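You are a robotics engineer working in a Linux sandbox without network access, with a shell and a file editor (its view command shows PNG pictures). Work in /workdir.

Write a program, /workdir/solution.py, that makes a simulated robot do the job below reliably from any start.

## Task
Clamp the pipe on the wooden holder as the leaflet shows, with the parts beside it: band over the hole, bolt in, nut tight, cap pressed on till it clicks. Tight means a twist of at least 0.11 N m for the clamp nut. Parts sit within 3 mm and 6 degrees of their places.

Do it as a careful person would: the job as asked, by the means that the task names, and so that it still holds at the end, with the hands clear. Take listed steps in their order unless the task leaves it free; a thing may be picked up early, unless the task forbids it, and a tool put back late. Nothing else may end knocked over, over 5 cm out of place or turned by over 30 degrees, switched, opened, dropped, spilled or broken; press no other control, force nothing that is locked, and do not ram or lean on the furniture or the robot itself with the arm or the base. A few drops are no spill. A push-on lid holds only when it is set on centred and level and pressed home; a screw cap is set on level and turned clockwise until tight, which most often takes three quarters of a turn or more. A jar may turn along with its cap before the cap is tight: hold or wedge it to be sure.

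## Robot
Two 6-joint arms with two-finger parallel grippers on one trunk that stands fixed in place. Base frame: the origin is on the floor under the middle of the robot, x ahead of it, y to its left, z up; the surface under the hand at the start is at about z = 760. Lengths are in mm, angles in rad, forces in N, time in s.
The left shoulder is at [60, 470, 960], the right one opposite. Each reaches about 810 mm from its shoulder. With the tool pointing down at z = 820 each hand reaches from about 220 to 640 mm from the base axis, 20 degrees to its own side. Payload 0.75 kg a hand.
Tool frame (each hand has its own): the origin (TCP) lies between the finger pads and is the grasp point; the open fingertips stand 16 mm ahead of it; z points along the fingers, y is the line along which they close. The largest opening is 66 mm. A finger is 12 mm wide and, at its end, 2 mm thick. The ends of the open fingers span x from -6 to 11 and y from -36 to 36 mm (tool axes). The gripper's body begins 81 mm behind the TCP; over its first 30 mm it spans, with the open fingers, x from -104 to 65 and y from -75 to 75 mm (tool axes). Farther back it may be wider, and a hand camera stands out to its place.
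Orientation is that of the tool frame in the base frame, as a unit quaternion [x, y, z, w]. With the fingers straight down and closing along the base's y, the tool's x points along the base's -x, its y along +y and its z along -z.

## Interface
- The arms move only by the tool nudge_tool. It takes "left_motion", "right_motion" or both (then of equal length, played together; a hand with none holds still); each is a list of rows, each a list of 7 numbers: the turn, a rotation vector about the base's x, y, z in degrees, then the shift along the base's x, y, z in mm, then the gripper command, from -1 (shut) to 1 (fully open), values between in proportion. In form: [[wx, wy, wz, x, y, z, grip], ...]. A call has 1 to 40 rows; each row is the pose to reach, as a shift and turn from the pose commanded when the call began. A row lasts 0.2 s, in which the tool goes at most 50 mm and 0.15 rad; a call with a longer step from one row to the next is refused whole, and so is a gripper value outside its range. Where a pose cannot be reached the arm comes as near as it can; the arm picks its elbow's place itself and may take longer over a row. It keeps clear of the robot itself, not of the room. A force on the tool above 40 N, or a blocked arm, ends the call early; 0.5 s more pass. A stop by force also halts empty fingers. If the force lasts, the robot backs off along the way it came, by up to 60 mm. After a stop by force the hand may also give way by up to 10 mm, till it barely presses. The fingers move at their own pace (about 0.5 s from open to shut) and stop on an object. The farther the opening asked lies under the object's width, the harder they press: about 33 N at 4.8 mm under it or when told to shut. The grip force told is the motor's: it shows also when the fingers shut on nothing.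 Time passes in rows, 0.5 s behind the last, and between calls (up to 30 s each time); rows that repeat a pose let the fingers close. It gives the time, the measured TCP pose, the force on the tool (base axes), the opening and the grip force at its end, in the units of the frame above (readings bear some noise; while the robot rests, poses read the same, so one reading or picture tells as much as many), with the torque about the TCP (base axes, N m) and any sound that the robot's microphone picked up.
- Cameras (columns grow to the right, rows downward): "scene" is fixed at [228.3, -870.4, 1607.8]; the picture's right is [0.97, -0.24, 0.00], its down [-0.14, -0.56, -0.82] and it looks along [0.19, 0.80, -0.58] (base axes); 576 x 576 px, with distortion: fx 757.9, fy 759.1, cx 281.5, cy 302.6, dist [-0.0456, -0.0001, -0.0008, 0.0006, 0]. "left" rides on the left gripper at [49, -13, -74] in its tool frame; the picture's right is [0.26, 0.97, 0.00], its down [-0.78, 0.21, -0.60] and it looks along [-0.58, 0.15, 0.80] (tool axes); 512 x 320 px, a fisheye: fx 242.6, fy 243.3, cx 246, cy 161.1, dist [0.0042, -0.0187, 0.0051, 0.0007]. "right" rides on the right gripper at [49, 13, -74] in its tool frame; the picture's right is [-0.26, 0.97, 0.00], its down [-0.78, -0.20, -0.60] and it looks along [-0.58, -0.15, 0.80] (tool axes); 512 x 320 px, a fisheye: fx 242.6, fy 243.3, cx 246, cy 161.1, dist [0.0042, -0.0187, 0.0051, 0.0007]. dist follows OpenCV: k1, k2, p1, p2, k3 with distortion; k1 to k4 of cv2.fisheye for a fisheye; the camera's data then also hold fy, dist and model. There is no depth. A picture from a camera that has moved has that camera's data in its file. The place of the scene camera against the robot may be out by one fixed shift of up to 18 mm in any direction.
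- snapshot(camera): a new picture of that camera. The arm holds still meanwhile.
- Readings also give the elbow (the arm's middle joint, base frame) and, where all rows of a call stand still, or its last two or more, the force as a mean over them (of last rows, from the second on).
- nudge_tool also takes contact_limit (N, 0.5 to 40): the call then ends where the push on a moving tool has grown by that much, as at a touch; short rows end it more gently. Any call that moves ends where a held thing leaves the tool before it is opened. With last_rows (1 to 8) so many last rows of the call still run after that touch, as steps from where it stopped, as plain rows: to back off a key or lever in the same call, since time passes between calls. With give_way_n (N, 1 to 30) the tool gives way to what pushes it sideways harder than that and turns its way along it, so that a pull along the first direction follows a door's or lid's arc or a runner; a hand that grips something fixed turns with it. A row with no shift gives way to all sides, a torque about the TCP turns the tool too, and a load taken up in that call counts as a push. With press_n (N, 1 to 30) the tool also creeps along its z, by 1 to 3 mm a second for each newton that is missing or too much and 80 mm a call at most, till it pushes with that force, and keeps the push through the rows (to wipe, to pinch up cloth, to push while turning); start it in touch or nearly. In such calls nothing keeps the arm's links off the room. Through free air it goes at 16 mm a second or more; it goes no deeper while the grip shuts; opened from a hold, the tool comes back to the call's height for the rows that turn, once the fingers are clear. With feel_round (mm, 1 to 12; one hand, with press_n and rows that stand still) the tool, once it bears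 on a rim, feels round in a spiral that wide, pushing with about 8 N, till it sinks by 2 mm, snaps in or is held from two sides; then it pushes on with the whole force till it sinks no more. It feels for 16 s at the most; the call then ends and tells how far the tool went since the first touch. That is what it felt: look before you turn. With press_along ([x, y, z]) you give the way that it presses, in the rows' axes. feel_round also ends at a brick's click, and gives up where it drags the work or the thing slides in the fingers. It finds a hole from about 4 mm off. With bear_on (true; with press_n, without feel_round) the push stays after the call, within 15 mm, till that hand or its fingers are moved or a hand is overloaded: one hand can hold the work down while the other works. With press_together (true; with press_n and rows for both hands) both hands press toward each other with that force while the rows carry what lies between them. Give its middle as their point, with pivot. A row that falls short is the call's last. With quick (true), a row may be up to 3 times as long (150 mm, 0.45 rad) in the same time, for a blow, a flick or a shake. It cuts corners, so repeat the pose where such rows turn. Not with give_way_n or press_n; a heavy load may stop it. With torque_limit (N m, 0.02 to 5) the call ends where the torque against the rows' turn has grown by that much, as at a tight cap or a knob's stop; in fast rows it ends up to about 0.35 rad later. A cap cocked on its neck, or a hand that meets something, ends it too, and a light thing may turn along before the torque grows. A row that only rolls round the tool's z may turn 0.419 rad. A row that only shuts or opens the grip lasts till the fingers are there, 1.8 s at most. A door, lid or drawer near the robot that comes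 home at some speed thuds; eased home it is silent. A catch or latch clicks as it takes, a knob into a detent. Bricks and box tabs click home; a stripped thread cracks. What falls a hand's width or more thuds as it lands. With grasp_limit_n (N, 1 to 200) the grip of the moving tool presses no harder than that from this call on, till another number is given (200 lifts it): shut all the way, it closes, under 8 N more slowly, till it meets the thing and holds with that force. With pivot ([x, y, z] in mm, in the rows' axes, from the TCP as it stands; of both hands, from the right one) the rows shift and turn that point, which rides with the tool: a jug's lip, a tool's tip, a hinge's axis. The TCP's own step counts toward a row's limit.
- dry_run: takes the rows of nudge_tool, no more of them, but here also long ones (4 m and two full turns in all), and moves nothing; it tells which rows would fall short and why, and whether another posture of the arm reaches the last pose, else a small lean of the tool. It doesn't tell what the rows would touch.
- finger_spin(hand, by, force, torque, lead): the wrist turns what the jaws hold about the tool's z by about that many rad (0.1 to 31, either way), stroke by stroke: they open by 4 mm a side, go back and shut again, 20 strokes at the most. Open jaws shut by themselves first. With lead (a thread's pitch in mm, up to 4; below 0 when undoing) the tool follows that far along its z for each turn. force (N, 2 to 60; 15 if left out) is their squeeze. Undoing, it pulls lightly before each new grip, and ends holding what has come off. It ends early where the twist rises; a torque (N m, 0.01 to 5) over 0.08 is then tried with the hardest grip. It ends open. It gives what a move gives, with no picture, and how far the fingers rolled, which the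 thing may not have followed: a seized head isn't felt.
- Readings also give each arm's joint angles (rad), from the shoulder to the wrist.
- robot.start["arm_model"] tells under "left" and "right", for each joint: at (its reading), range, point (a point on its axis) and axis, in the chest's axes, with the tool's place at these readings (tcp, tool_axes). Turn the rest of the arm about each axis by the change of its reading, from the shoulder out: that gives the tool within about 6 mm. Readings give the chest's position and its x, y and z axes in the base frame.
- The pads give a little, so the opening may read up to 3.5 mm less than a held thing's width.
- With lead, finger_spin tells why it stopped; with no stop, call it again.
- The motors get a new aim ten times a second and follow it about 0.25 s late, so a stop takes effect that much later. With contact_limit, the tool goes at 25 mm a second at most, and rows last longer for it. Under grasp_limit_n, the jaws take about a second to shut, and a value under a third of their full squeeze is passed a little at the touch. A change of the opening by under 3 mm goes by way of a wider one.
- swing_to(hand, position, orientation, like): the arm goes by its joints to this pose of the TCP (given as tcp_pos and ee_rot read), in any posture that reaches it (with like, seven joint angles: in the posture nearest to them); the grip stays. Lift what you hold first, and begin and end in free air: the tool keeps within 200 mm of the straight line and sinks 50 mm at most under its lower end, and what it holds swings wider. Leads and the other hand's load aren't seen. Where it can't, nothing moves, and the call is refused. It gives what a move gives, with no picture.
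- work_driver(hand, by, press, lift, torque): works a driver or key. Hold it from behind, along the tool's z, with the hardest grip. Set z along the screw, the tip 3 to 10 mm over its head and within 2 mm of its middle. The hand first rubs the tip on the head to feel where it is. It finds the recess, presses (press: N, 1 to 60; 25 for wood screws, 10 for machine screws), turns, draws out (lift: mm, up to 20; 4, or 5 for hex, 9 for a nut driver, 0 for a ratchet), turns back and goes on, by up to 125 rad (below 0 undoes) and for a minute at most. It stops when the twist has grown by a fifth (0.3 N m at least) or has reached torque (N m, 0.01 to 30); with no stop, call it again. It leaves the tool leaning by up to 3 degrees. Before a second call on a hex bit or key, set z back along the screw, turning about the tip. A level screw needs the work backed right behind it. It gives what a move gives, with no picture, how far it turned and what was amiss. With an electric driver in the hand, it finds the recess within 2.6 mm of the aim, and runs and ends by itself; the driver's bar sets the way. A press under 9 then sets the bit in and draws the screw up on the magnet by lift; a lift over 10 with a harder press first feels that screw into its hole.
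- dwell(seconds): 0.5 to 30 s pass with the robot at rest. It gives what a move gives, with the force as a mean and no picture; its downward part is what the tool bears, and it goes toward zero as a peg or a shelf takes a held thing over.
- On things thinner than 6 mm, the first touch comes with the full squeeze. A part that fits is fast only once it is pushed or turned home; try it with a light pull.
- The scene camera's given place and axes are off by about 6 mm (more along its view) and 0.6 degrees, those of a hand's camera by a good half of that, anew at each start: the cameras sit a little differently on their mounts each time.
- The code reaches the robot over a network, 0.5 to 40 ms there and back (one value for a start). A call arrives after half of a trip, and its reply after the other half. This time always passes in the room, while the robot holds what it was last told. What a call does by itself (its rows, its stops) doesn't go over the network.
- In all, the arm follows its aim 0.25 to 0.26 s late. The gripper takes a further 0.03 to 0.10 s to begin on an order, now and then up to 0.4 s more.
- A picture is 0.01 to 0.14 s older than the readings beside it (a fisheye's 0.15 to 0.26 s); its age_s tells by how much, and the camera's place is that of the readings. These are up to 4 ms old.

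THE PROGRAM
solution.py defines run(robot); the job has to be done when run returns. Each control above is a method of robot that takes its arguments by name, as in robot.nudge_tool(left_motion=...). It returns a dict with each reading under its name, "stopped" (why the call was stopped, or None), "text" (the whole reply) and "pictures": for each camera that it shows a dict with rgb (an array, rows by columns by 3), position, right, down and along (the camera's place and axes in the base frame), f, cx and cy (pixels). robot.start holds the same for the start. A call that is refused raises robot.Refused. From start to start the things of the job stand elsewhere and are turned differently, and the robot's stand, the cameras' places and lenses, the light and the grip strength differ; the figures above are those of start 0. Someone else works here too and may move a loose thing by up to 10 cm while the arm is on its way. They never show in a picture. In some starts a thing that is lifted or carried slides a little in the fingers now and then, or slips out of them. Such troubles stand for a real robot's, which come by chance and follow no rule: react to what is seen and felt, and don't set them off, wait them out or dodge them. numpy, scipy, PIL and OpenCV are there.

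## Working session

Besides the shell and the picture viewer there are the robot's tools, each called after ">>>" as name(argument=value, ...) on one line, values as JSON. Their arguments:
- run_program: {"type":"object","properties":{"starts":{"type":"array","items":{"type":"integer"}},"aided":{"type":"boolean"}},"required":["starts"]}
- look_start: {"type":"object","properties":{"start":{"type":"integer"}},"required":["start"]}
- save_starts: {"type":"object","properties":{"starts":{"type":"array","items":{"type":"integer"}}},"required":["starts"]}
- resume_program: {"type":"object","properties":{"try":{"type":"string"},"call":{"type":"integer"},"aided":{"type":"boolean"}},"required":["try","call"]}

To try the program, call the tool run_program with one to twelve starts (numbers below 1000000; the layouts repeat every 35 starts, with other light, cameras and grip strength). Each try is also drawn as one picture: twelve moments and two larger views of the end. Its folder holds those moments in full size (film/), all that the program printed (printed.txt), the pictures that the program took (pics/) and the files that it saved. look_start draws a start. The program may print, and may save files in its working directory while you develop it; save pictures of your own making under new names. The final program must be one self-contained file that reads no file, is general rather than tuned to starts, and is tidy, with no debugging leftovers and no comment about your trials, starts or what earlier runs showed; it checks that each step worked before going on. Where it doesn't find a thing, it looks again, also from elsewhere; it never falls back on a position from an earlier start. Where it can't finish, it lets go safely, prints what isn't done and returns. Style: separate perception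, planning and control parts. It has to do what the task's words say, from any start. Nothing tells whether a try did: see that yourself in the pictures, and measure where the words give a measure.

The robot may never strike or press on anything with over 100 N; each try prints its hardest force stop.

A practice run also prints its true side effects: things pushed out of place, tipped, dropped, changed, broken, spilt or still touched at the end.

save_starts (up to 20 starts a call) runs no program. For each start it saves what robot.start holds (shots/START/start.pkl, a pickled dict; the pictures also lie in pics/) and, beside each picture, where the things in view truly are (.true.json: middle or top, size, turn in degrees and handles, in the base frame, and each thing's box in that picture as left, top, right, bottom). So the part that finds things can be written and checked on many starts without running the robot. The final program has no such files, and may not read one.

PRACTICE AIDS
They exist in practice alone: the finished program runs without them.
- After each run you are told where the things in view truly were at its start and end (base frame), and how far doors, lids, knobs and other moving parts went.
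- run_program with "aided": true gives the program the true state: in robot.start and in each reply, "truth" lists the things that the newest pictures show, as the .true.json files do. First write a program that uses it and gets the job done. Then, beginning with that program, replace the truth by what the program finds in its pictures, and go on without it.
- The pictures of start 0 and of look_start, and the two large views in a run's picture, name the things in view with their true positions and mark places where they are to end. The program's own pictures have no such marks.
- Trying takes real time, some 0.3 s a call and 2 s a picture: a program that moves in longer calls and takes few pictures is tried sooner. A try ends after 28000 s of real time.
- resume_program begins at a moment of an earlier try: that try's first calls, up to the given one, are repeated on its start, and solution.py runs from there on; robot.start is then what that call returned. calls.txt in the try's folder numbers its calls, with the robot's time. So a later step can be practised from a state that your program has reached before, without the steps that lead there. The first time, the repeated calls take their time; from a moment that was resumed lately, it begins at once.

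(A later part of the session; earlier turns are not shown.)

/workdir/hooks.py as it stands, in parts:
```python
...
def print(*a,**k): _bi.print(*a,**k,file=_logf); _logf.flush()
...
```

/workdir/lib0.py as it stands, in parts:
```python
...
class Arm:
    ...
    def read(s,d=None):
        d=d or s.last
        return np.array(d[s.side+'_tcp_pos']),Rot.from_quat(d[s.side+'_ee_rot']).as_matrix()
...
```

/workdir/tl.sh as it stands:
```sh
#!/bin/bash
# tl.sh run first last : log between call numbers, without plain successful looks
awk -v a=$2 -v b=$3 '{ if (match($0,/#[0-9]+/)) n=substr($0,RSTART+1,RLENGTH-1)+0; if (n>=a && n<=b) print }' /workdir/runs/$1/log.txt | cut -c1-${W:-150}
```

```bash
cd /workdir && W=150 ./tl.sh 036_start65 112 196
```

```text
  #112 l bolt ok 0.44 n68 d0.7/3 (-110.0 41.6 0.1) t0 y-14 E(0.3 -0.7 0.1) T t0 y91
  #112 inspect 1.31
  #112 plan bolt ('left', 0, False)
PICK left bolt #112 t262
  #115 l bolt ok 0.46 n68 d0.5/14 (-110.1 41.6 0.1) t0 y0 E(0.2 -0.7 0.1) T t0 y91
  #117 l bolt ok 0.44 n67 d0.9/0 (-110.1 41.4 0.2) t0 y0 E(0.2 -0.8 0.2) T t0 y91
  #120 l bolt ok 0.46 n67 d0.3/0 (-110.2 41.4 0.2) t0 y-0 E(0.2 -0.9 0.2) T t0 y91
  #121 step l (0.2 0.7 0.1)(0.3 0.2 -0.1) F(-3 4 3) tip(-107.4 42.1 25.5)
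  #122 settle l True n1 q2 1.53 (0.0 -0.8 0.9)(-0.1 0.3 0.2) F(1 -2 -0)
  #123 set_gap l 7.7 f 25.2
  #125 l bolt ok 0.50 n34 d0.8/3 (-109.5 42.2 35.4) t3 y-0 E(0.2 -0.4 0.4) T t2 y90 slip(1 0 -0 1 -2 -0)
  #127 l band ok 0.48 n162 d0.4/1 (-0.1 0.5 49.3) r-8.6 y-0 E(1.4 0.2 -1.1) T t5 y0
  #127 l bolt ok 0.42 n37 d0.6/1 (-41.4 30.2 81.7) t1 y90 E(1.7 -1.1 0.7) T t3 y-180 slip(1 -0 -1 -1 -2 -0)
SHOVE_BAND  #128 t332
  #129 line l (1.5 0.0 0.9)(-0.0 -0.3 -0.0) F(2 -1 2) tip(-41.1 31.4 71.6)
  #130 l band ok 0.43 n160 d0.2/3 (-0.0 0.6 49.3) r-8.3 y-0 E(1.4 0.3 -1.0) T t5 y0
  #131 r band ok 0.33 n226 d0.3/2 (0.0 0.6 49.4) r-6.5 y-0 E(1.4 0.3 -0.4) T t5 y0
  #130 l bolt ok 0.40 n35 d0.4/1 (-41.2 28.9 46.0) t0 y90 E(1.1 -0.5 -0.0) T t3 y-179 slip(1 -0 -1 0 -3 -0)
  #131 r bolt ok 0.38 n56 d1.0/1 (-41.4 29.2 45.0) t0 y90 E(0.9 -0.1 -1.0) T t3 y-179 slip(1 -0 -2 0 -2 -0)
  #132 settle l True n1 q2 1.21 (-0.7 1.0 1.0)(0.0 0.4 0.1) F(-5 4 -2)
  #133 line l (1.5 2.0 -0.7)(0.2 0.2 0.1) F(-7 8 0) tip(-41.1 -8.4 69.8)
  #134 l band ok 0.35 n163 d0.7/1 (-0.1 -30.1 49.4) r-6.1 y-0 E(1.3 -0.4 -0.3) T t5 y0
  #135 r band ok 0.31 n229 d0.2/1 (-0.1 -30.1 49.4) r-5.5 y-0 E(1.3 -0.4 -0.1) T t5 y0
  #134 l bolt NO 0.29 n19 d0.0/0 (-40.9 -11.6 42.9) t0 y90 E(1.5 -0.9 -1.1) T t2 y-179 slip(1 -1 -2 -0 -2 -0)
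  #135 r bolt ok 0.31 n58 d0.6/1 (-41.2 -11.3 43.2) t0 y90 E(1.0 -0.5 -0.8) T t2 y-179 slip(1 -0 -2 -1 -2 -0)
  #136 step l (2.3 0.6 -0.6)(-2.1 -0.0 -0.1) F(4 -4 1) tip(-40.2 -16.6 69.8)
  #137 l band ok 0.35 n158 d0.5/3 (-0.1 -38.2 49.4) r-4.4 y-0 E(1.3 -0.5 0.1) T t5 y0
  #138 r band ok 0.32 n230 d0.1/2 (-0.1 -38.2 49.4) r-5.9 y-0 E(1.3 -0.4 -0.3) T t5 y0
  #137 l bolt ok 0.27 n20 d0.3/1 (-40.5 -19.9 43.1) t2 y90 E(1.6 -0.6 -0.9) T t4 y-179 slip(1 -0 -1 -1 -2 -0)
  #138 r bolt ok 0.34 n55 d0.4/0 (-40.6 -19.7 43.5) t2 y90 E(1.5 -0.6 -0.5) T t4 y-179 slip(1 -0 -1 -1 -2 -0)
  #139 line l (0.8 0.2 0.3)(-0.3 -0.1 0.1) F(10 -8 -2) tip(-65.2 -9.6 70.9)
HOOK_BAND  #139 t349
  #140 line l (-1.2 0.8 -0.1)(-0.2 -0.4 0.0) F(-9 10 0) tip(-67.3 -37.3 70.1)
  #141 l holder NO 0.25 n57 d0.0/0 
  #141 l band ok 0.33 n189 d1.3/2 (-0.0 -38.3 49.3) r-7.1 y-0 E(1.4 -0.5 -0.6) T t5 y0
  #142 r band ok 0.36 n223 d0.3/1 (-0.1 -38.0 49.4) r-5.8 y-0 E(1.3 -0.3 -0.2) T t5 y0
  #141 l bolt ok 0.46 n35 d0.2/1 (-66.8 -39.2 43.2) t1 y90 E(1.4 -0.7 -0.8) T t2 y-179 slip(2 -0 -1 -0 -3 -0)
  #142 r bolt ok 0.38 n60 d0.4/1 (-67.0 -38.9 43.0) t1 y90 E(1.1 -0.3 -1.0) T t2 y-179 slip(2 -0 -1 -1 -3 -0)
  #143 line l (-1.3 0.3 -1.7)(0.2 -0.2 -0.5) F(-6 5 1) tip(-62.3 -36.8 53.8)
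  #144 l band ok 0.33 n158 d0.7/2 (-0.0 -37.8 49.4) r-6.4 y-0 E(1.4 -0.1 -0.4) T t5 y0
  #145 r band ok 0.34 n205 d0.1/1 (-0.1 -37.8 49.4) r-5.8 y-0 E(1.3 -0.1 -0.2) T t5 y0
  #144 l bolt ok 0.50 n35 d0.1/1 (-62.1 -38.9 27.2) t1 y89 E(2.3 -0.4 -0.8) T t2 y-180 slip(2 -0 -1 0 -3 -0)
  #145 r bolt ok 0.39 n59 d0.1/0 (-62.2 -38.9 27.2) t1 y89 E(2.2 -0.4 -0.8) T t2 y-180 slip(2 -0 -1 0 -3 -0)
  #149 settle l True n4 q2 1.02 (0.1 -0.2 0.3)(1.0 -0.5 0.0) F(-5 5 -3)
  #150 step l (-3.0 0.3 0.4)(1.2 -2.4 0.0) F(-3 4 -2) tip(-53.0 -35.5 56.0)
  #151 l band ok 0.34 n149 d0.6/0 (0.1 -37.2 49.3) r-5.2 y0 E(1.4 0.5 -0.1) T t5 y0
  #152 r band ok 0.33 n182 d0.2/1 (0.1 -37.4 49.3) r-5.9 y0 E(1.5 0.3 -0.3) T t5 y0
  #151 l bolt ok 0.39 n27 d0.4/0 (-52.9 -37.7 29.8) t2 y90 E(0.8 -0.3 -0.2) T t2 y-179 slip(1 -0 -1 0 -3 -0)
  #152 r bolt ok 0.36 n59 d0.2/0 (-52.8 -37.8 29.7) t3 y90 E(0.9 -0.4 -0.3) T t2 y-179 slip(1 -0 -1 -0 -3 -0)
  #153 step l (-6.1 -2.9 0.0)(-0.9 -1.3 -0.5) F(10 -12 -3) tip(-55.1 -37.4 67.0)
  #154 l band ok 0.33 n164 d0.9/0 (0.0 -40.2 49.4) r0.0 y-0 E(1.3 0.6 -0.6) T t1 y0
  #155 r band ok 0.32 n197 d0.2/0 (0.0 -40.3 49.4) r0.4 y-0 E(1.3 0.4 -0.5) T t1 y0
  #154 l bolt ok 0.39 n32 d0.1/0 (-54.4 -40.7 40.4) t1 y90 E(1.6 0.2 -0.6) T t3 y-180 slip(1 -0 -1 0 -3 -0)
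  #155 r bolt ok 0.38 n59 d0.1/0 (-54.4 -40.7 40.4) t2 y90 E(1.5 0.3 -0.6) T t3 y-180 slip(1 -0 -1 -0 -3 -0)
  #156 step l (-10.9 -2.2 -1.3)(-0.5 -3.1 -0.5) F(-1 -2 -1) tip(-52.4 -39.7 65.6)
SQUARE_NECK  #156 t371
  #157 line l (-2.3 -0.6 0.7)(0.0 0.0 -0.4) F(10 -9 -2) tip(-43.8 -37.1 67.6)
  #158 l band ok 0.32 n130 d0.7/1 (0.1 -38.2 49.4) r-4.1 y-0 E(1.4 0.5 0.2) T t5 y0
  #159 r band ok 0.29 n180 d0.3/1 (0.1 -38.4 49.4) r-5.4 y-0 E(1.5 0.4 -0.1) T t5 y0
  #158 l bolt ok 0.29 n20 d0.0/1 (-43.5 -39.4 41.1) t1 y89 E(2.7 -0.9 0.1) T t6 y-178 slip(1 -1 -1 -0 -4 -0)
  #159 r bolt NO 0.20 n58 d0.0/0 (-43.5 -39.4 41.1) t1 y89 E(2.7 -0.9 0.1) T t6 y-178 slip(1 -1 -1 -0 -4 -0)
CARRY_BAND  #159 t378
  #160 line l (-3.3 -2.6 0.6)(-0.1 0.0 -0.4) F(10 -11 -2) tip(-46.8 -1.5 68.4)
  #161 l band ok 0.26 n144 d0.4/1 (0.0 -4.7 49.3) r-3.2 y-0 E(1.4 -1.0 0.4) T t5 y0
  #162 r band ok 0.32 n194 d0.1/2 (0.0 -4.7 49.4) r-5.5 y-0 E(1.4 -0.9 -0.1) T t5 y0
  #161 l bolt NO 0.22 n27 d0.0/0 (-47.1 -5.3 42.0) t0 y90 E(2.2 -1.5 0.0) T t5 y-179 slip(1 -1 -1 -0 -4 -0)
  #162 r bolt NO 0.22 n58 d0.0/0 (-47.1 -5.3 42.0) t0 y90 E(2.2 -1.5 0.0) T t5 y-179 slip(1 -1 -1 -0 -4 -0)
  #165 settle l True n3 q2 1.14 (-2.0 0.0 0.2)(1.5 -0.2 -0.4) F(-6 5 -1)
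  #166 l band ok 0.26 n152 d0.3/1 (-0.0 -0.6 49.3) r-3.3 y-0 E(1.3 -0.8 0.4) T t5 y0
  #167 r band ok 0.33 n191 d0.2/2 (-0.0 -0.4 49.4) r-5.4 y-0 E(1.4 -0.7 -0.1) T t5 y0
  #166 l bolt ok 0.25 n25 d0.7/0 (-49.2 -0.6 39.8) t1 y90 E(2.0 -2.2 -0.3) T t4 y-179 slip(1 0 -1 -0 -4 -0)
  #167 r bolt NO 0.25 n59 d0.0/0 (-49.2 -0.6 39.8) t1 y90 E(2.0 -2.2 -0.3) T t4 y-179 slip(1 0 -1 -0 -4 -0)
SEAT_BOLT  #167 t390
  #168 step l (-5.6 -2.3 0.8)(1.4 -1.4 -0.1) F(1 -3 3) tip(-45.9 0.4 66.5)
SQUARE_NECK  #168 t392
  #169 line l (-1.5 0.6 0.2)(0.2 0.2 -0.5) F(5 -5 -3) tip(-47.4 1.0 66.7)
  #170 l band ok 0.28 n142 d0.8/0 (0.2 0.2 49.4) r-5.4 y-0 E(1.5 -0.1 -0.1) T t5 y0
  #171 r band ok 0.33 n195 d0.1/0 (0.1 0.3 49.4) r-5.3 y-0 E(1.5 -0.0 -0.1) T t5 y0
  #170 l bolt NO 0.20 n24 d0.0/0 (-46.9 -0.8 40.5) t2 y89 E(2.1 -2.5 0.5) T t5 y-178 slip(2 -1 -1 -0 -4 -0)
  #171 r bolt NO 0.19 n61 d0.0/0 (-46.9 -0.8 40.5) t2 y89 E(2.1 -2.5 0.5) T t5 y-178 slip(2 -1 -1 -0 -4 -0)
  #172 step l (-4.3 -3.0 2.1)(-0.9 -1.3 -0.3) F(-1 -1 4) tip(-40.6 -0.2 67.6)
  #173 step l (-5.1 -3.6 2.6)(-0.2 -2.8 -0.3) F(-6 2 5) tip(-38.0 -0.9 67.8)
  #174 step l (-2.3 -3.8 4.0)(0.2 -3.2 0.0) F(1 -2 8) tip(-38.0 -1.0 67.7)
LEAVE  #174 t407
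  #178 l band ok 0.26 n159 d0.2/1 (-0.0 0.3 49.3) r-5.8 y-0 E(1.4 -1.0 -0.3) T t5 y0
  #179 r band ok 0.30 n207 d0.1/1 (-0.0 0.2 49.4) r-5.0 y0 E(1.3 -1.1 -0.0) T t5 y0
  #183 l band ok 0.33 n185 d0.4/1 (0.1 0.5 49.4) r-6.2 y0 E(1.5 -0.8 -0.4) T t5 y0
  #183 l bolt ok 0.23 n57 d0.2/0 (-40.5 0.4 37.9) t0 y0 E(-0.2 0.2 -4.1) T t10 y-177
  #185 l band ok 0.34 n172 d0.4/1 (0.1 1.2 49.3) r-5.9 y-0 E(1.5 -0.1 -0.3) T t5 y0
  #185 l bolt ok 0.20 n52 d0.5/1 (-36.7 0.7 38.2) t1 y0 E(3.7 0.3 -3.8) T t10 y-177
  #187 l band ok 0.32 n181 d0.9/3 (0.1 0.3 49.3) r-7.8 y0 E(1.6 -1.0 -0.8) T t5 y0
  #187 l bolt ok 0.23 n49 d1.4/1 (-35.7 1.2 38.0) t1 y-0 E(4.7 1.1 -4.0) T t10 y-177
  #187 review {'band': np.True_, 'bolt': np.False_}
Setback: the bolt is not in the slot.
FREE_HANDS  #187 t427
TAKE_STOCK bolt #188 t431
  #190 l band ok 0.35 n181 d0.4/1 (0.1 0.6 49.4) r-6.7 y0 E(1.5 -0.8 -0.5) T t5 y0
  #190 l bolt ok 0.22 n57 d0.3/0 (-40.4 0.4 38.1) t0 y0 E(-0.1 0.1 -3.9) T t10 y-177
  #192 l band ok 0.34 n169 d0.5/0 (0.1 1.2 49.3) r-5.4 y-0 E(1.5 -0.1 -0.2) T t5 y0
  #192 l bolt ok 0.22 n52 d0.5/1 (-36.3 0.7 38.1) t1 y0 E(4.1 0.3 -3.9) T t10 y-177
  #194 l band ok 0.31 n178 d0.5/2 (0.1 0.8 49.4) r-7.1 y-0 E(1.6 -0.5 -0.6) T t5 y0
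  #194 l bolt ok 0.23 n49 d1.2/1 (-35.8 1.2 38.1) t1 y-0 E(4.7 1.0 -3.9) T t10 y-177
  #194 review {'band': np.True_, 'bolt': np.False_}
FIT_BOLT  #194 t442
LOCATE bolt #194 t442
```

```bash
cd /workdir && cat > tmp/hk9.py <<'E'
import glob,re,sys
for f in sorted(glob.glob('runs/%s_*/log.txt'%sys.argv[1])):
    L=open(f).read().split('\n')
    for i in [k for k,l in enumerate(L) if l.startswith('HOOK_BAND')]:
        out=[];band=bolt=None
        def flush():
            global band,bolt
            if band and bolt: out.append(f'[{bolt} {band}]')
            band=bolt=None
        for l in L[i+1:]:
            if re.match(r'(LEAVE|Setback)',l): flush();out.append(last);out.append(l[:5]);break
            m=re.match(r'\s+#\d+ . band \S+ \S+ \S+ \S+ \(([^)]*)\) r(\S+) .*?(?:T t(\d+))?( y\S+)?$',l)
            if m: band='r%.0f/%s'%(float(m[2]),m[3]);continue
            m=re.match(r'\s+#\d+ . bolt \S+ \S+ \S+ \S+ \(([^)]*)\)',l)
            if m: p=[float(x) for x in m[1].split()];bolt='%.0f,%.0f'%(-p[0],p[2]);continue
            m=re.match(r'\s+#\d+ (step|line|settle) (.) (?:\S+ n\d+ q2 \S+ )?\(([^)]*)\)',l)
            if m: flush();last='dz'+m[3].split()[2];side=m[2]
            if l[:5] in('CARRY','SEAT_'): flush();out.append(l[:2])
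        print(f.split('/')[1][1:].replace('_start',':'),side,''.join(out[2:]))
E
./py tmp/hk9.py '03[2346]'
```

```text
32:152 l [52,37 r0/0][42,39 r7/4]CA[44,41 r9/7][45,40 r8/5]SE[42,41 r10/6]dz1.1LEAVE
32:156 l [48,41 r9/7][41,40 r8/6]CA[43,41 r8/7][43,39 r7/2]SE[40,38 r5/2]dz1.2LEAVE
32:157 l [50,38 r3/3][41,40 r8/5]CA[42,42 r10/9][43,40 r7/4]SE[41,41 r6/5]dz0.3LEAVE
32:158 l [50,42 r8/7][42,39 r5/4]CA[42,42 r9/8][42,40 r6/4]SE[42,40 r6/5]dz0.3LEAVE
32:159 r [49,40 r2/4][41,40 r6/6]CA[40,40 r7/5][41,40 r4/5]SE[40,40 r5/5]dz1.2LEAVE
32:161 l [50,38 r2/1][43,40 r5/3]CA[44,42 r7/6][44,40 r4/3]SE[43,39 r6/1]dz1.7LEAVE
32:162 l [49,40 r6/5][41,39 r4/3]CA[41,42 r10/8][41,39 r7/3]SE[39,40 r7/5]dz0.3LEAVE
32:163 l [51,38 r2/1][42,40 r8/5]CA[44,41 r8/5][45,39 r5/2]SE[42,39 r6/4]dz1.1LEAVE
32:164 l [52,39 r5/3][47,39 r5/2][66,42 r-5/5][63,29 r-2/5][54,30 r-3/6][51,40 r8/4][43,36 r1/2]CA[45,41 r9/7][44,39 r8/5]SE[42,38 r8/6]dz0.7LEAVE
32:165 l [50,38 r1/1][41,40 r8/5]CA[43,42 r10/7][43,38 r4/1]SE[39,38 r4/1]dz1.7LEAVE
33:128 l [50,31 r-5/5][48,41 r8/4][40,39 r5/3]CA[41,40 r7/4][40,40 r6/3]SE[39,41 r8/5]dz0.8LEAVE
33:37 r [50,30 r-5/5][49,39 r3/2][39,43 r12/8]CA[37,41 r8/7][38,39 r3/0][39,41 r6/4][40,39 r3/1]SE[39,40 r4/3]dz1.5LEAVE
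33:40 r [51,31 r-6/5][49,44 r8/9][40,41 r5/6]CA[40,40 r4/4][39,38 r-1/0][38,38 r-0/0]SE[39,38 r-0/0]dz0.7LEAVE
33:41 r [50,30 r-7/5][50,40 r-0/4][41,41 r8/8]CA[40,42 r12/10][40,41 r10/6][40,38 r7/2][40,41 r9/6][40,40 r9/5]SE[41,39 r7/2]dz1.0LEAVE
33:50 l [52,32 r-5/5][50,42 r6/7][43,41 r9/5]CA[44,40 r8/5]SE[45,40 r6/4]dz1.4LEAVE
33:54 r [52,31 r-5/5][50,39 r2/2][41,40 r2/3]CA[40,40 r3/4][40,40 r3/3]SE[40,40 r2/3]dz1.0LEAVE
33:58 l [49,30 r-5/5][52,36 r1/1][42,40 r5/3]CA[43,41 r8/5][43,40 r6/3]SE[41,40 r5/3]dz1.1LEAVE
33:59 l [50,32 r-4/5][49,40 r6/5][42,41 r8/6]CA[45,42 r19/6][46,42 r5/5][45,42 r6/6][46,40 r2/2]SE[41,41 r5/5]dz1.3LEAVE
33:67 l [51,30 r-5/5][48,40 r5/5][40,39 r5/4]CA[41,42 r11/7][40,39 r6/3]SE[40,39 r4/3]dz0.6LEAVE
33:75 r [52,31 r-6/5][48,41 r3/5][42,41 r4/6]CA[40,42 r9/7][41,39 r2/1]SE[40,40 r4/5]dz0.5LEAVE
34:128 l [49,31 r-4/5][50,41 r8/5][42,39 r4/3]CA[43,42 r10/7][43,38 r3/1][43,39 r4/1]SE[39,40 r6/4]dz1.2LEAVE
34:163 l [53,30 r-4/5][50,38 r5/4][40,41 r11/8]CA[42,42 r10/8][43,39 r5/5][42,41 r8/7][43,41 r8/6][42,40 r6/4]SE[39,40 r6/5]dz0.2LEAVE
34:37 r [52,31 r-5/5][50,39 r4/3][42,40 r5/4]CA[40,41 r6/5][40,41 r6/4][41,41 r6/4][43,39 r2/1][43,39 r1/1]SE[42,39 r2/1]dz3.0LEAVE
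34:40 r [51,30 r-6/5][48,40 r5/6][41,40 r4/5]CA[41,41 r5/5][40,40 r3/4]SE[41,40 r3/4]dz0.7LEAVE
34:41 r [51,30 r-4/5][48,42 r7/7][42,40 r5/4]CA[41,41 r8/7][40,38 r-0/1][40,38 r0/2]SE[40,37 r-2/0]dz0.8LEAVE
34:50 l [50,33 r-5/5][50,38 r2/2][46,44 r12/10][65,45 r7/7][65,46 r10/7][61,31 r8/7][48,34 r2/1][48,43 r12/12][46,43 r12/12][66,43 r-4/5][66,42 r-4/5][61,31 r-5/5][50,32 r-4/5][50,40 r4/4][42,41 r7/5]CA[41,41 r9/5][42,41 r8/5][42,40 r7/5]SE[41,39 r5/2]dz1.4LEAVE
34:54 r [51,31 r-6/5][49,39 r3/4][42,40 r4/4]CA[41,39 r3/4][41,40 r4/5]SE[41,41 r5/6]dz0.8LEAVE
34:58 l [50,31 r-4/5][47,44 r14/10][40,42 r10/7]CA[41,42 r10/6][40,40 r5/1]SE[39,39 r4/2]dz0.8LEAVE
34:59 l [50,30 r-6/5][50,39 r2/3][42,38 r1/0]CA[44,41 r7/5][44,40 r4/1]SE[42,40 r4/2]dz1.8LEAVE
34:75 r [53,31 r-6/5][50,39 r-2/1][42,40 r1/3]CA[41,41 r3/4][41,39 r1/1]SE[40,39 r1/2]dz1.4LEAVE
36:61 l [52,30 r-4/5][50,39 r3/4][41,43 r8/11]CA[42,42 r11/9][43,40 r8/4]SE[40,40 r8/6]dz0.2LEAVE
36:62 l [50,30 r-4/5][48,42 r7/7][40,40 r7/5]CA[41,41 r10/7][40,40 r8/4]SE[42,40 r8/5]dz-0.6LEAVE
36:63 l [51,31 r-5/5][49,43 r9/8][43,40 r5/3]CA[45,42 r10/7][46,39 r3/1]SE[40,39 r3/1]dz1.4LEAVE
36:64 l [52,28 r-2/5][49,41 r10/8][41,39 r8/5]CA[42,40 r11/7][42,41 r11/8][42,39 r8/5]SE[41,40 r9/7]dz2.1LEAVE
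36:65 l [53,30 r-6/5][54,40 r0/1][44,41 r-5/5]CA[47,42 r-6/5][49,40 r-5/5]SE[47,40 r-5/5]dz4.0LEAVE
36:66 r [50,30 r-6/5][48,40 r4/6][42,39 r5/4]CA[40,42 r9/7][40,41 r7/4][41,41 r7/4][42,40 r5/3]SE[42,39 r2/1]dz0.9LEAVE
36:69 l [50,31 r-5/5][50,39 r2/3][41,40 r7/4]CA[42,40 r9/6][42,40 r8/5]SE[41,40 r8/6]dz0.5LEAVE
36:70 l [52,28 r-8/5][50,40 r3/5][42,40 r-0/5]CA[45,42 r15/7][47,41 r5/7][46,40 r1/4][47,38 r-1/1]SE[43,38 r-2/1]dz0.6LEAVE
36:73 l [50,31 r-6/5][49,40 r4/5][42,39 r2/4]CA[44,42 r7/8][44,40 r4/4]SE[42,39 r2/3]dz1.3LEAVE
36:74 l [50,32 r-4/5][49,39 r4/3][42,39 r4/3]CA[42,41 r9/7][42,40 r8/5][42,41 r7/6][42,39 r6/4]SE[40,42 r9/8]dz0.5LEAVE
```

```bash
cd /workdir && cat src/m_scout.py; grep -n "DROOP =" src/*.py
```

```text
# ======================================================================================
# Control: moving the cameras to find things
# ======================================================================================

ON_HOLDER = {'band': 0.28, 'bolt': 0.2, 'nut': 0.21, 'cap': 0.28}   # the least support of a part there


def nearest_first(point, handicap=lambda side: 0):
    return sorted(SIDES, key=lambda side: np.linalg.norm(SHOULDERS[side] - point) + handicap(side))


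class Scout:
    """Finds the things of the job, and finds them again when they are gone."""

    def __init__(self, hands):
        self.hands, self.belief, self.eyes = hands, hands.belief, hands.eyes
        self.shunned = {name: [] for name in LOOSE}   # places that proved wrong

    def on_holder(self, *point):
        return apply(self.belief.at('holder'), point)

    def picture_of(self, point, distance, sides=None, slant=0.0, **way):
        """A picture of a point from the nearer arm, the other one being out of the way."""
        hands = self.hands
        for side in sides or nearest_first(point):
            hands.planner.booked = {s: [] for s in SIDES}
            hands.park(other_side(side))
            if hands.view(side, point, distance, bearing=easy_bearing(side, point) + slant, **way):
                return self.eyes.picture(side)
        return None

    def find_holder(self):
        pictures = [self.eyes.picture(side, self.hands.robot.start['pictures'][side]) for side in SIDES]
        further = (self.picture_of(np.array([x, y, TABLE_Z]), 330, slant=slant, dip=50, over=170)
                   for x, slant in ((500, 0), (540, 25), (460, -25)) for y in (120, -20, 260))
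        for picture in filter(None, itertools.chain(pictures, further)):
            self.eyes.find_holder(picture)
            if 'holder' in self.belief.known:
                self.eyes.find_leaflet(picture)
                if self.confirm_holder():
                    return
        raise Lost('the holder was not found')

    def confirm_holder(self):
        """Looks at the holder from several sides, which also tells the errors of both arms."""
        belief, seen = self.belief, 0
        for side, slants in (('left', (20, -30)), ('right', (25, -15))):
            for slant, dip in zip(slants, (50, 38)):
                picture = self.picture_of(self.on_holder(-20, -20, 40), 210, [side], slant, dip=dip, over=90)
                seen += bool(picture and self.eyes.see(picture, 'holder', 0.3))
                if picture and 'leaflet' in belief.known:
                    self.eyes.see(picture, 'leaflet', 0.38)
                elif picture:
                    self.eyes.find_leaflet(picture)
        if seen < 2:
            belief.drop('holder')
            belief.drop('leaflet')
        return seen >= 2

    def find_leaflet(self):
        for y, slant in ((60, 0), (0, -15), (120, 15)):
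            if 'leaflet' not in self.belief.known:
                picture = self.picture_of(self.on_holder(130, y, 70), 370, None, slant, dip=28, over=150)
                if picture:
                    self.eyes.find_leaflet(picture)

    def sweep(self, survey, views):
        """Takes pictures until each open place of a survey is in so many of them."""
        points = survey.open_places()
        for _ in range(4 * views):
            lack = np.maximum(views - survey.views_of(points), 0)
            if (lack > 0).mean() < 0.06 and lack.max(initial=0) < views:
                return
            near = np.linalg.norm(points[:, None] - points, axis=2) < 130
            weights = near[(near @ lack ** 2).argmax()] * lack
            target = weights @ points / weights.sum()
            slant = (0, 30, -30)[len(survey.pictures) % 3]
            sides = nearest_first(target, lambda side: 3000 * survey.glare(side))
            picture = self.picture_of(target, 215, sides, slant, dip=62, over=100)
            if picture:
                self.eyes.see(picture, 'holder', 0.33)
                survey.add(picture)
            else:
                points = points[np.linalg.norm(points - target, axis=1) > 60]

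    def rounds(self, near=None):
        """Surveys round a place, of the board, and of the whole table, each with ever more views.

        With each come the number of views and the worth that a find needs in it.
        """
        regions = [((self.on_holder(-30, -95, 0), (190, 290)), ((2, 0.52), (3, 0.47), (5, 0.4)))]
        if near is not None:
            regions[:0] = [((near, (140, 140)), ((2, 0.52), (3, 0.48))),
                           ((self.on_holder(-13, 20, 0), (70, 150), True), ((3, 0.52),))]
        for region, demands in regions:
            survey = Survey(self.belief, *region)
            for views, least in demands:
                self.sweep(survey, views)
                yield survey, views, least

    def pick_out(self, survey, names, views, least):
        """Takes in the standing parts that a survey shows well enough; of look-alikes, the surest first."""
        def find(name):
            return survey.find(name, ways=slice(0, 1), count=2 * views)

        found = {name: find(name) for name in names if name not in self.belief.known}
        while found:
            name = max(found, key=lambda name: found[name][0])
            worth, at = found.pop(name)
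            if worth < least:
                return
            self.eyes.on_table(name, at, 4, 8)
            for other, (worth, there) in found.items():
                if worth > least and np.linalg.norm(there[:2, 3] - at[:2, 3]) < 35:
                    found[other] = find(other)

    def look_round(self):
        self.find_holder()
        self.find_leaflet()
        for survey, views, least in self.rounds():
            for group in (('band',), ('cap',), ('socket', 'bolt', 'nut')):
                self.pick_out(survey, group, views, least)
            if self.belief.known.issuperset(LOOSE):
                break
        self.hands.chooser.bare = survey.bare_wood()

    def inspect(self, name, newly_found=False):
        """Looks closely at a part, from more sides while in doubt; tells how surely it is there, 1 being sure."""
        belief, eyes, shares, votes = self.belief, self.eyes, [], 0.0
        wanted = {'bolt': 3, 'nut': 2, 'cap': 3 if newly_found else 1}.get(name, 1)
        for slant, order in ((0, 1), (40, 1), (-40, 1), (0, -1)):
            point = belief.at(name)[:3, 3] + 6 * Z
            picture = self.picture_of(point, 145, nearest_first(point)[::order], slant, dip=50, over=45)
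            if picture is None:
                continue
            if name == 'nut' and belief.at(name)[2, 2] > 0.9:
                eyes.find_flats(picture)
            sure = self.hands.sure(name)
            shares.append(eyes.see(picture, name, FAINT * sure) / sure)
            if shares.count(0) > 1:
                return 0.0
            if name == 'cap' and newly_found and shares[-1]:
                votes += eyes.mouth_vote(picture)
            if len(shares) >= wanted and max(shares) > 1 and min(shares) > CLEAR:
                break
        if votes < 0:
            belief.reframe('cap', pose(CAP_SIDE * Z) @ spin(Y, np.pi))
        return max(shares, default=1) if all(share > CLEAR for share in shares) else np.mean(sorted(shares)[-3:])

    def shun(self, name):
        """What was taken for a part is something else."""
        self.shunned[name].append(self.belief.at(name)[:2, 3])
        self.belief.drop(name)

    def locate(self, name):
        """Makes sure of a loose part's place. The longer it is searched for, the fainter it may show."""
        belief, tried, doubtful = self.belief, [], [(0.0, None)]

        def is_sure(newly_found):
            share = self.inspect(name, newly_found)
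            if share < 1:
                doubtful.append((share, belief.at(name, 'holder')))
                belief.drop(name)
            return share >= 1

        if name in belief.known and is_sure(False):
            return
        near = belief.at(name)[:3, 3] if name in belief.slots else None
        for number, (survey, views, least) in enumerate(self.rounds(near)):
            for _ in range(2):
                worth, at = survey.find(name, self.shunned[name] + tried, count=2 * views)
                if worth < least - 0.06:
                    break
                tried.append(at[:2, 3])
                self.eyes.on_table(name, at, 4, 8)
                if is_sure(True):
                    return
            share, place = max(doubtful, key=lambda find: find[0])
            if share > 0.85 - 0.07 * number:
                self.eyes.on_table(name, belief.at('holder') @ place, 2, 4)
                return
        self.shunned[name] = []
        raise Lost(f'the {name} was not found')

    def review(self, names):
        """Looks at the holder from several sides; tells for each part whether it is on it."""
        supports, bolt_xs = {name: [] for name in ON_HOLDER if name in names}, []
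        for slant in (0, 35, -35) if names else ():
            picture = self.picture_of(self.on_holder(-25, -25, 55), 160, None, slant, dip=55, over=70)
            if picture and self.eyes.see(picture, 'holder'):
                for name, found in supports.items():
                    found.append(self.eyes.find_mounted([picture], name))
                if 'bolt' in names:
                    bolt_xs.append(self.belief.at('bolt', 'holder')[0, 3])
        if bolt_xs:
            self.eyes.bolt_in_slot(np.median(bolt_xs))
        return {name: np.median(found) > ON_HOLDER[name] for name, found in supports.items() if found}
src/c_models.py:86:BAND_Z, DROOP = 49.3, -5.4   # how the loose band hangs: its height, and its lugs' fall in degrees
```

```bash
cd /workdir && cat src/f_eyes.py
```

```text
# ======================================================================================
# Perception: looking at things with the hands' cameras
# ======================================================================================


class Eyes:
    """Takes pictures and brings what they show into the belief."""

    def __init__(self, robot, belief, arms):
        self.robot, self.belief, self.arms = robot, belief, arms
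        self.necks = 0.0   # the votes of all pictures on the turn of the standing bolt's neck
        self.tips = {side: [] for side in SIDES}   # where cameras that are not yet gauged saw the fingertips

    def picture(self, side, data=None):
        """A picture of a hand's camera, with its own fingers masked."""
        arm = self.arms[side]
        picture = Picture(data or self.robot.snapshot(camera=side)['pictures'][side])
        picture.side, picture.camera, picture.joints = side, side + ' camera', arm.q
        if side in self.tips and arm.gap > 20 and not arm.holding:
            self.gauge_mount(picture, arm)
            picture.forget_maps()
        mask_fingers(picture, self.belief.at(picture.camera, side), arm.gap)
        return picture

    def gauge_mount(self, picture, arm):
        """Open fingers show how the camera is mounted; that is taken in once three pictures agree."""
        fit = locate(picture, finger_edges(arm.gap), inverse(arm.mount), carried(arm.mount, MOUNT_ERROR), tries=1500)
        if fit.support < 0.6:
            return
        between, tips = pose((3.5, 0, TIP_Z)), self.tips[arm.side]
        tips.append((fit.at @ between)[:3, 3])
        agreeing = [tip for tip in tips if np.linalg.norm(tip - tips[-1]) < 0.8]
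        if len(agreeing) > 2:
            tool = pose(np.mean(agreeing, 0), fit.at[:3, :3]) @ inverse(between)
            self.belief.learn(picture.camera, arm.side, tool, np.linalg.inv(carried(between, spread(0.15, 2))))
            del self.tips[arm.side]

    def in_the_way(self, picture, name):
        """(pose, solids) of all that may hide a thing, in the camera's frame."""
        belief, hand = self.belief, other_side(picture.side)
        return [(belief.at(other, picture.camera), solids) for other, solids in
                [*SHAPES.items(), (hand, hand_solids(self.arms[hand].gap))]
                if other != name and other in belief.known]

    def fit(self, picture, name, slack=0.0):
        at = self.belief.at(name, picture.camera)
        doubt = 1.5 * self.belief.doubt(name, picture.camera) + FIT_ERROR + slack
        return locate(picture, SHAPES[name], at, doubt, seen_from(at, self.in_the_way(picture, name)),
                      tries=1000, keep=2)

    def see(self, picture, name, least=0.25, slack=0.0):
        """Looks for a thing where it is believed to be; tells how surely it was there, or 0."""
        fit = self.fit(picture, name, slack)
        if fit.support < least or fit.count < 20:
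            return 0.0
        self.belief.loosen(name, slack)
        self.belief.learn(picture.camera, name, fit.at, fit.info, fit.pull)
        if name == 'bolt' and self.belief.parents[name] == 'holder':
            self.read_neck(picture)
        return fit.support

    def see_held(self, pictures, name, in_plain_view=True):
        """Sees how a part sits in the fingers, in which it may have slid or swung."""
        self.belief.loosen(name, spread(0.3, 1.0))
        if not any([self.see(picture, name) for picture in pictures]) and in_plain_view:
            if name == 'bolt':
                self.follow_swing(pictures, name)
            any(self.see(picture, name, 0.35, spread(2.5, 1 if name == 'nut' else 8)) for picture in pictures)
        self.centre_in_fingers(name)

    def follow_swing(self, pictures, name):
        """Finds a held part that has swung far between the pads."""
        tool, grip = self.belief.at(self.belief.parents[name], 'holder'), self.belief.values[name]
        angles, pads = np.arange(-80, 81, 5), pose(13 * Z)
        places = [tool @ pads @ spin(Y, angle * DEG) @ inverse(pads) @ grip for angle in angles]
        shifts = np.array(list(itertools.product(range(-3, 4), [0], range(-3, 4)))) @ tool[:3, :3].T
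        found = inverse(tool) @ self.best_place(pictures, name, places, shifts, 0.3 * (np.abs(angles[:, None]) > 10))
        if angle_between(found, grip) > 12 * DEG:
            self.belief.values[name] = found

    def allow_swing(self, name):
        """A held part that has met something may have swung between the pads."""
        pads = inverse(self.belief.values[name]) @ pose(10 * Z)
        self.belief.loosen(name, carried(pads, spread((0.5, 0, 0.5), 8 * Y)))

    def centre_in_fingers(self, name):
        """The pads keep a round part's axis midway between them, more exactly than a picture shows."""
        at = self.belief.values[name]
        axis = at[:3, 1 if name == 'band' else 2]
        grip = at[:3, 3] + axis * (axis @ (12 * Z - at[:3, 3]))
        if abs(axis[1]) < 0.15 and abs(grip[1]) < 5:
            centred = pose(grip * (1, 0, 1), turn(np.cross(axis, axis * (1, 0, 1))))
            self.belief.values[name] = centred @ pose(-grip) @ at

    def read_neck(self, picture):
        at = self.belief.at('bolt', 'holder')
        if at[2, 2] > 0.9:
            self.necks += neck_scores(picture, self.belief.at('holder', picture.camera) @ pose(at[:3, 3]))
            self.belief.reframe('bolt', spin(Z, wrap(NECK_TURNS[self.necks.argmax()] - yaw_of(at), np.pi / 2)))

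    def mouth_vote(self, picture):
        """Above zero if the cap's open end, which is darker inside its rim, is the one that it is thought to be."""
        at = self.belief.at('cap', picture.camera)
        facing = unit(inverse(at)[:3, 3] - CAP_SIDE / 2 * Z)[2]
        pixels = picture.project(apply(at, np.array([circle(0, 0, CAP_SIDE * (facing > 0), r, 16) for r in (9, 15)])))
        if abs(facing) < 0.3 or picture.shows(pixels).mean() < 0.8:
            return 0.0
        inside, rim = np.median(picture.sample(picture.light, pixels), 1)
        return facing * np.clip(inside / rim - 1.04 + 0.21 * abs(facing), -0.1, 0.06)

    def discover(self, picture, name, guesses, cov, least):
        """The pose of a large thing near one of many guesses, or None; all in the base frame."""
        camera = self.belief.at(picture.camera)
        guesses = [at for at in inverse(camera) @ guesses
                   if picture.shows(picture.project(apply(at, BULK[name][:, :3]))).mean() > 0.2]
        fits = best_fits(picture, SHAPES[name], guesses, cov, self.in_the_way(picture, name), 3)
        return camera @ fits[0].at if fits and fits[0].support > least and fits[0].count > 45 else None

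    def stand(self, picture, name, at, cov):
        """Takes in a thing that was newly found standing at a pose."""
        self.belief.put(name, None, at, cov)
        self.see(picture, name)

    def find_holder(self, picture):
        guesses = [pose((x, y, TABLE_Z)) for x in range(420, 601, 60) for y in range(-60, 321, 60)]
        at = self.discover(picture, 'holder', guesses, spread((22, 22, 6), (2, 2, 5)), 0.36)
        if at is not None:
            self.stand(picture, 'holder', upright(at), spread((100, 100, 0.3), (0.01, 0.01, 10)))

    def find_leaflet(self, picture):
        guesses = [self.belief.at('holder') @ pose((x, y, 0)) @ spin(Z, yaw * DEG)
                   for x in (130, 180) for y in range(-80, 161, 60) for yaw in (-16, 0, 16)]
        at = self.discover(picture, 'leaflet', guesses, spread((16, 20, 3), (1, 1, 5)), 0.38)
        if at is not None:
            self.stand(picture, 'leaflet', upright(at), spread((15, 15, 0.3), (0.1, 0.1, 3)))

    def on_table(self, name, at, shift, degrees):
        """A part rests on the table at about this pose."""
        self.belief.put(name, 'holder', self.belief.at(None, 'holder') @ at, sliding(at, shift, degrees))
        if name == 'bolt':
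            self.necks = 0.0

    def find_flats(self, picture):
        """Finds how the nut is turned, whatever was thought of that before."""
        at = self.belief.at('nut', picture.camera)
        cov = 1.5 * self.belief.doubt('nut', picture.camera)
        cov[5], cov[:, 5] = 0, 0
        guesses = [at @ spin(Z, angle * DEG) for angle in (-30, -15, 0, 15)]
        fit = best_fits(picture, NUT, guesses, cov + spread(0.3, (0, 0, 6)),
                        self.in_the_way(picture, 'nut'), 4)[0]
        self.belief.reframe('nut', spin(Z, yaw_of(inverse(at) @ fit.at)))
        self.belief.loosen('nut', spread(0, (0, 0, 4)))

    # ---- parts on the holder, which can move in few ways only ----

    def band_on_pipe(self, y, roll):
        """The band hangs on the pipe, along which it slides and round which it rolls."""
        self.belief.put('band', 'holder', hanging(y, roll), spread((0.15, 1, 0.15), (0.2, 2, 0.3)))

    def bolt_in_slot(self, x):
        """The bolt stands on the block, with its neck in the band's slot."""
        band = self.belief.at('band', 'holder')
        self.belief.put('bolt', 'band', inverse(band) @ pose((np.clip(x, -48, BOLT_X + 0.5), band[1, 3], BOLT_Z)),
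                        spread((0.6, 0.4, 0.3), 0.7))

    def nut_on_bolt(self, height, yaw):
        """The nut is on the bolt's thread, at this height and turn."""
        self.belief.put('nut', 'bolt', pose((height - BOLT_Z) * Z) @ spin(Z, yaw),
                        spread((0.3, 0.3, 0.7), (0.5, 0.5, 4)))

    def best_place(self, pictures, name, places, shifts, costs=0.0):
        """Of some places on the holder, each moved by each shift, the one that suits the pictures."""
        scores = -np.asarray(costs)
        for picture in pictures:
            holder, others = self.belief.at('holder', picture.camera), self.in_the_way(picture, name)
            scores = scores + [scan(picture, SHAPES[name], at, shifts @ holder[:3, :3].T, seen_from(at, others))
                               for at in holder @ np.array(places)]
        place, shift = np.unravel_index(scores.argmax(), scores.shape)
        return pose(shifts[shift]) @ places[place]

    def confirm(self, pictures, name):
        return max(self.see(picture, name, 0.15) for picture in pictures)

    def find_band_on_pipe(self, pictures):
        y = np.clip(self.belief.at('band', 'holder')[1, 3], -90, 10)
        for _ in range(2):
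            shifts = np.arange(-45, min(46, 34 - y))
            at = self.best_place(pictures, 'band', [hanging(y, roll) for roll in np.arange(-35, 23, 2.5)],
                                 np.outer(shifts, Y), 0.008 * np.abs(shifts))
            y, before = at[1, 3], y
            if abs(y - before) < 12:
                break
        self.band_on_pipe(y, roll_of(at))
        return self.confirm(pictures, 'band')

    def find_bolt_in_slot(self, pictures):
        """Besides the bolt itself, it counts that its head keeps the band's lugs from drooping."""
        raised = np.clip(roll_of(self.belief.at('band', 'holder')) - DROOP / 2, -4, 2.5)
        y = self.belief.at('band', 'holder')[1, 3]
        places = [pose((x, y, BOLT_Z)) for x in np.arange(BOLT_X + 0.5, -48, -0.5)]
        self.bolt_in_slot(self.best_place(pictures, 'bolt', places, np.outer((-0.5, 0, 0.5), Y))[0, 3])
        return self.confirm(pictures, 'bolt') + 0.03 * raised

    def find_nut_on_bolt(self, pictures, heights=np.linspace(NUT_SEAT, THREAD_START, 6), cost_of_shift=0.04):
        x, y, _ = self.belief.at('bolt', 'holder')[:3, 3]
        places = [pose((x, y, z)) @ spin(Z, yaw * DEG) for z in heights for yaw in range(0, 60, 10)]
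        shifts = np.arange(BOLT_X + 0.5, -46, -0.5) - x
        at = self.best_place(pictures, 'nut', places, np.outer(shifts, X), cost_of_shift * np.abs(shifts))
        self.bolt_in_slot(at[0, 3])
        self.nut_on_bolt(at[2, 3], yaw_of(at))
        return self.confirm(pictures, 'nut')

    def find_cap_on_pipe(self, pictures):
        at = self.best_place(pictures, 'cap', [on_pipe('cap', 12)], np.outer(np.arange(-8, 9, 0.5), Y))
        self.belief.put('cap', 'holder', at, spread((0.4, 0.4, 0.7), 1))
        return self.confirm(pictures, 'cap')

    def find_mounted(self, pictures, name):
        """Finds a part on the holder; tells how surely it is there."""
        return {'band': self.find_band_on_pipe, 'bolt': self.find_bolt_in_slot,
                'nut': self.find_nut_on_bolt, 'cap': self.find_cap_on_pipe}[name](pictures)


def hanging(y, roll):
    return pose((0, y, BAND_Z)) @ spin(Y, roll * DEG)


def upright(at):
    return pose((*at[:2, 3], TABLE_Z), turn(Z * yaw_of(at)))


def roll_of(band):
    """By how many degrees the band's lugs are raised."""
    return np.arctan2(band[0, 2], band[2, 2]) / DEG


NECK_TURNS = np.arange(-45, 45) * DEG


def neck_scores(picture, at):
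    """How well each turn of the square neck suits the lines where its faces meet the bolt's head."""
    eye = inverse(at)[:3, 3]
    step = 0.5 * np.linalg.norm(eye) / picture.focal[0]
    angles = (NECK_TURNS[:, None] + np.arange(4) * np.pi / 2).ravel()
    faces = np.c_[np.cos(angles), np.sin(angles), 0 * angles][:, None, None]
    off, along = np.linspace(-0.8, 0.8, 9), np.linspace(-4.3, 4.3, 15)
    points = 5 * Z + faces * (4.6 + off)[:, None, None] + np.cross(Z, faces) * along[:, None]
    outer, inner = (picture.project(apply(at, points + s * faces)) for s in (step, -step))
    change = (picture.sample(picture.features, outer) - picture.sample(picture.features, inner)) \
        * (1, 2, 1) * (picture.shows(outer) & picture.shows(inner))[..., None]
    lines = (np.linalg.norm(change.mean(2), axis=-1) * (1 - 0.3 * off ** 2)).max(1).reshape(-1, 4)
    facing = np.maximum(faces @ unit(eye * (1, 1, 0)), 0).reshape(-1, 4)
    return (lines * facing).sum(1) / facing.sum(1)
```

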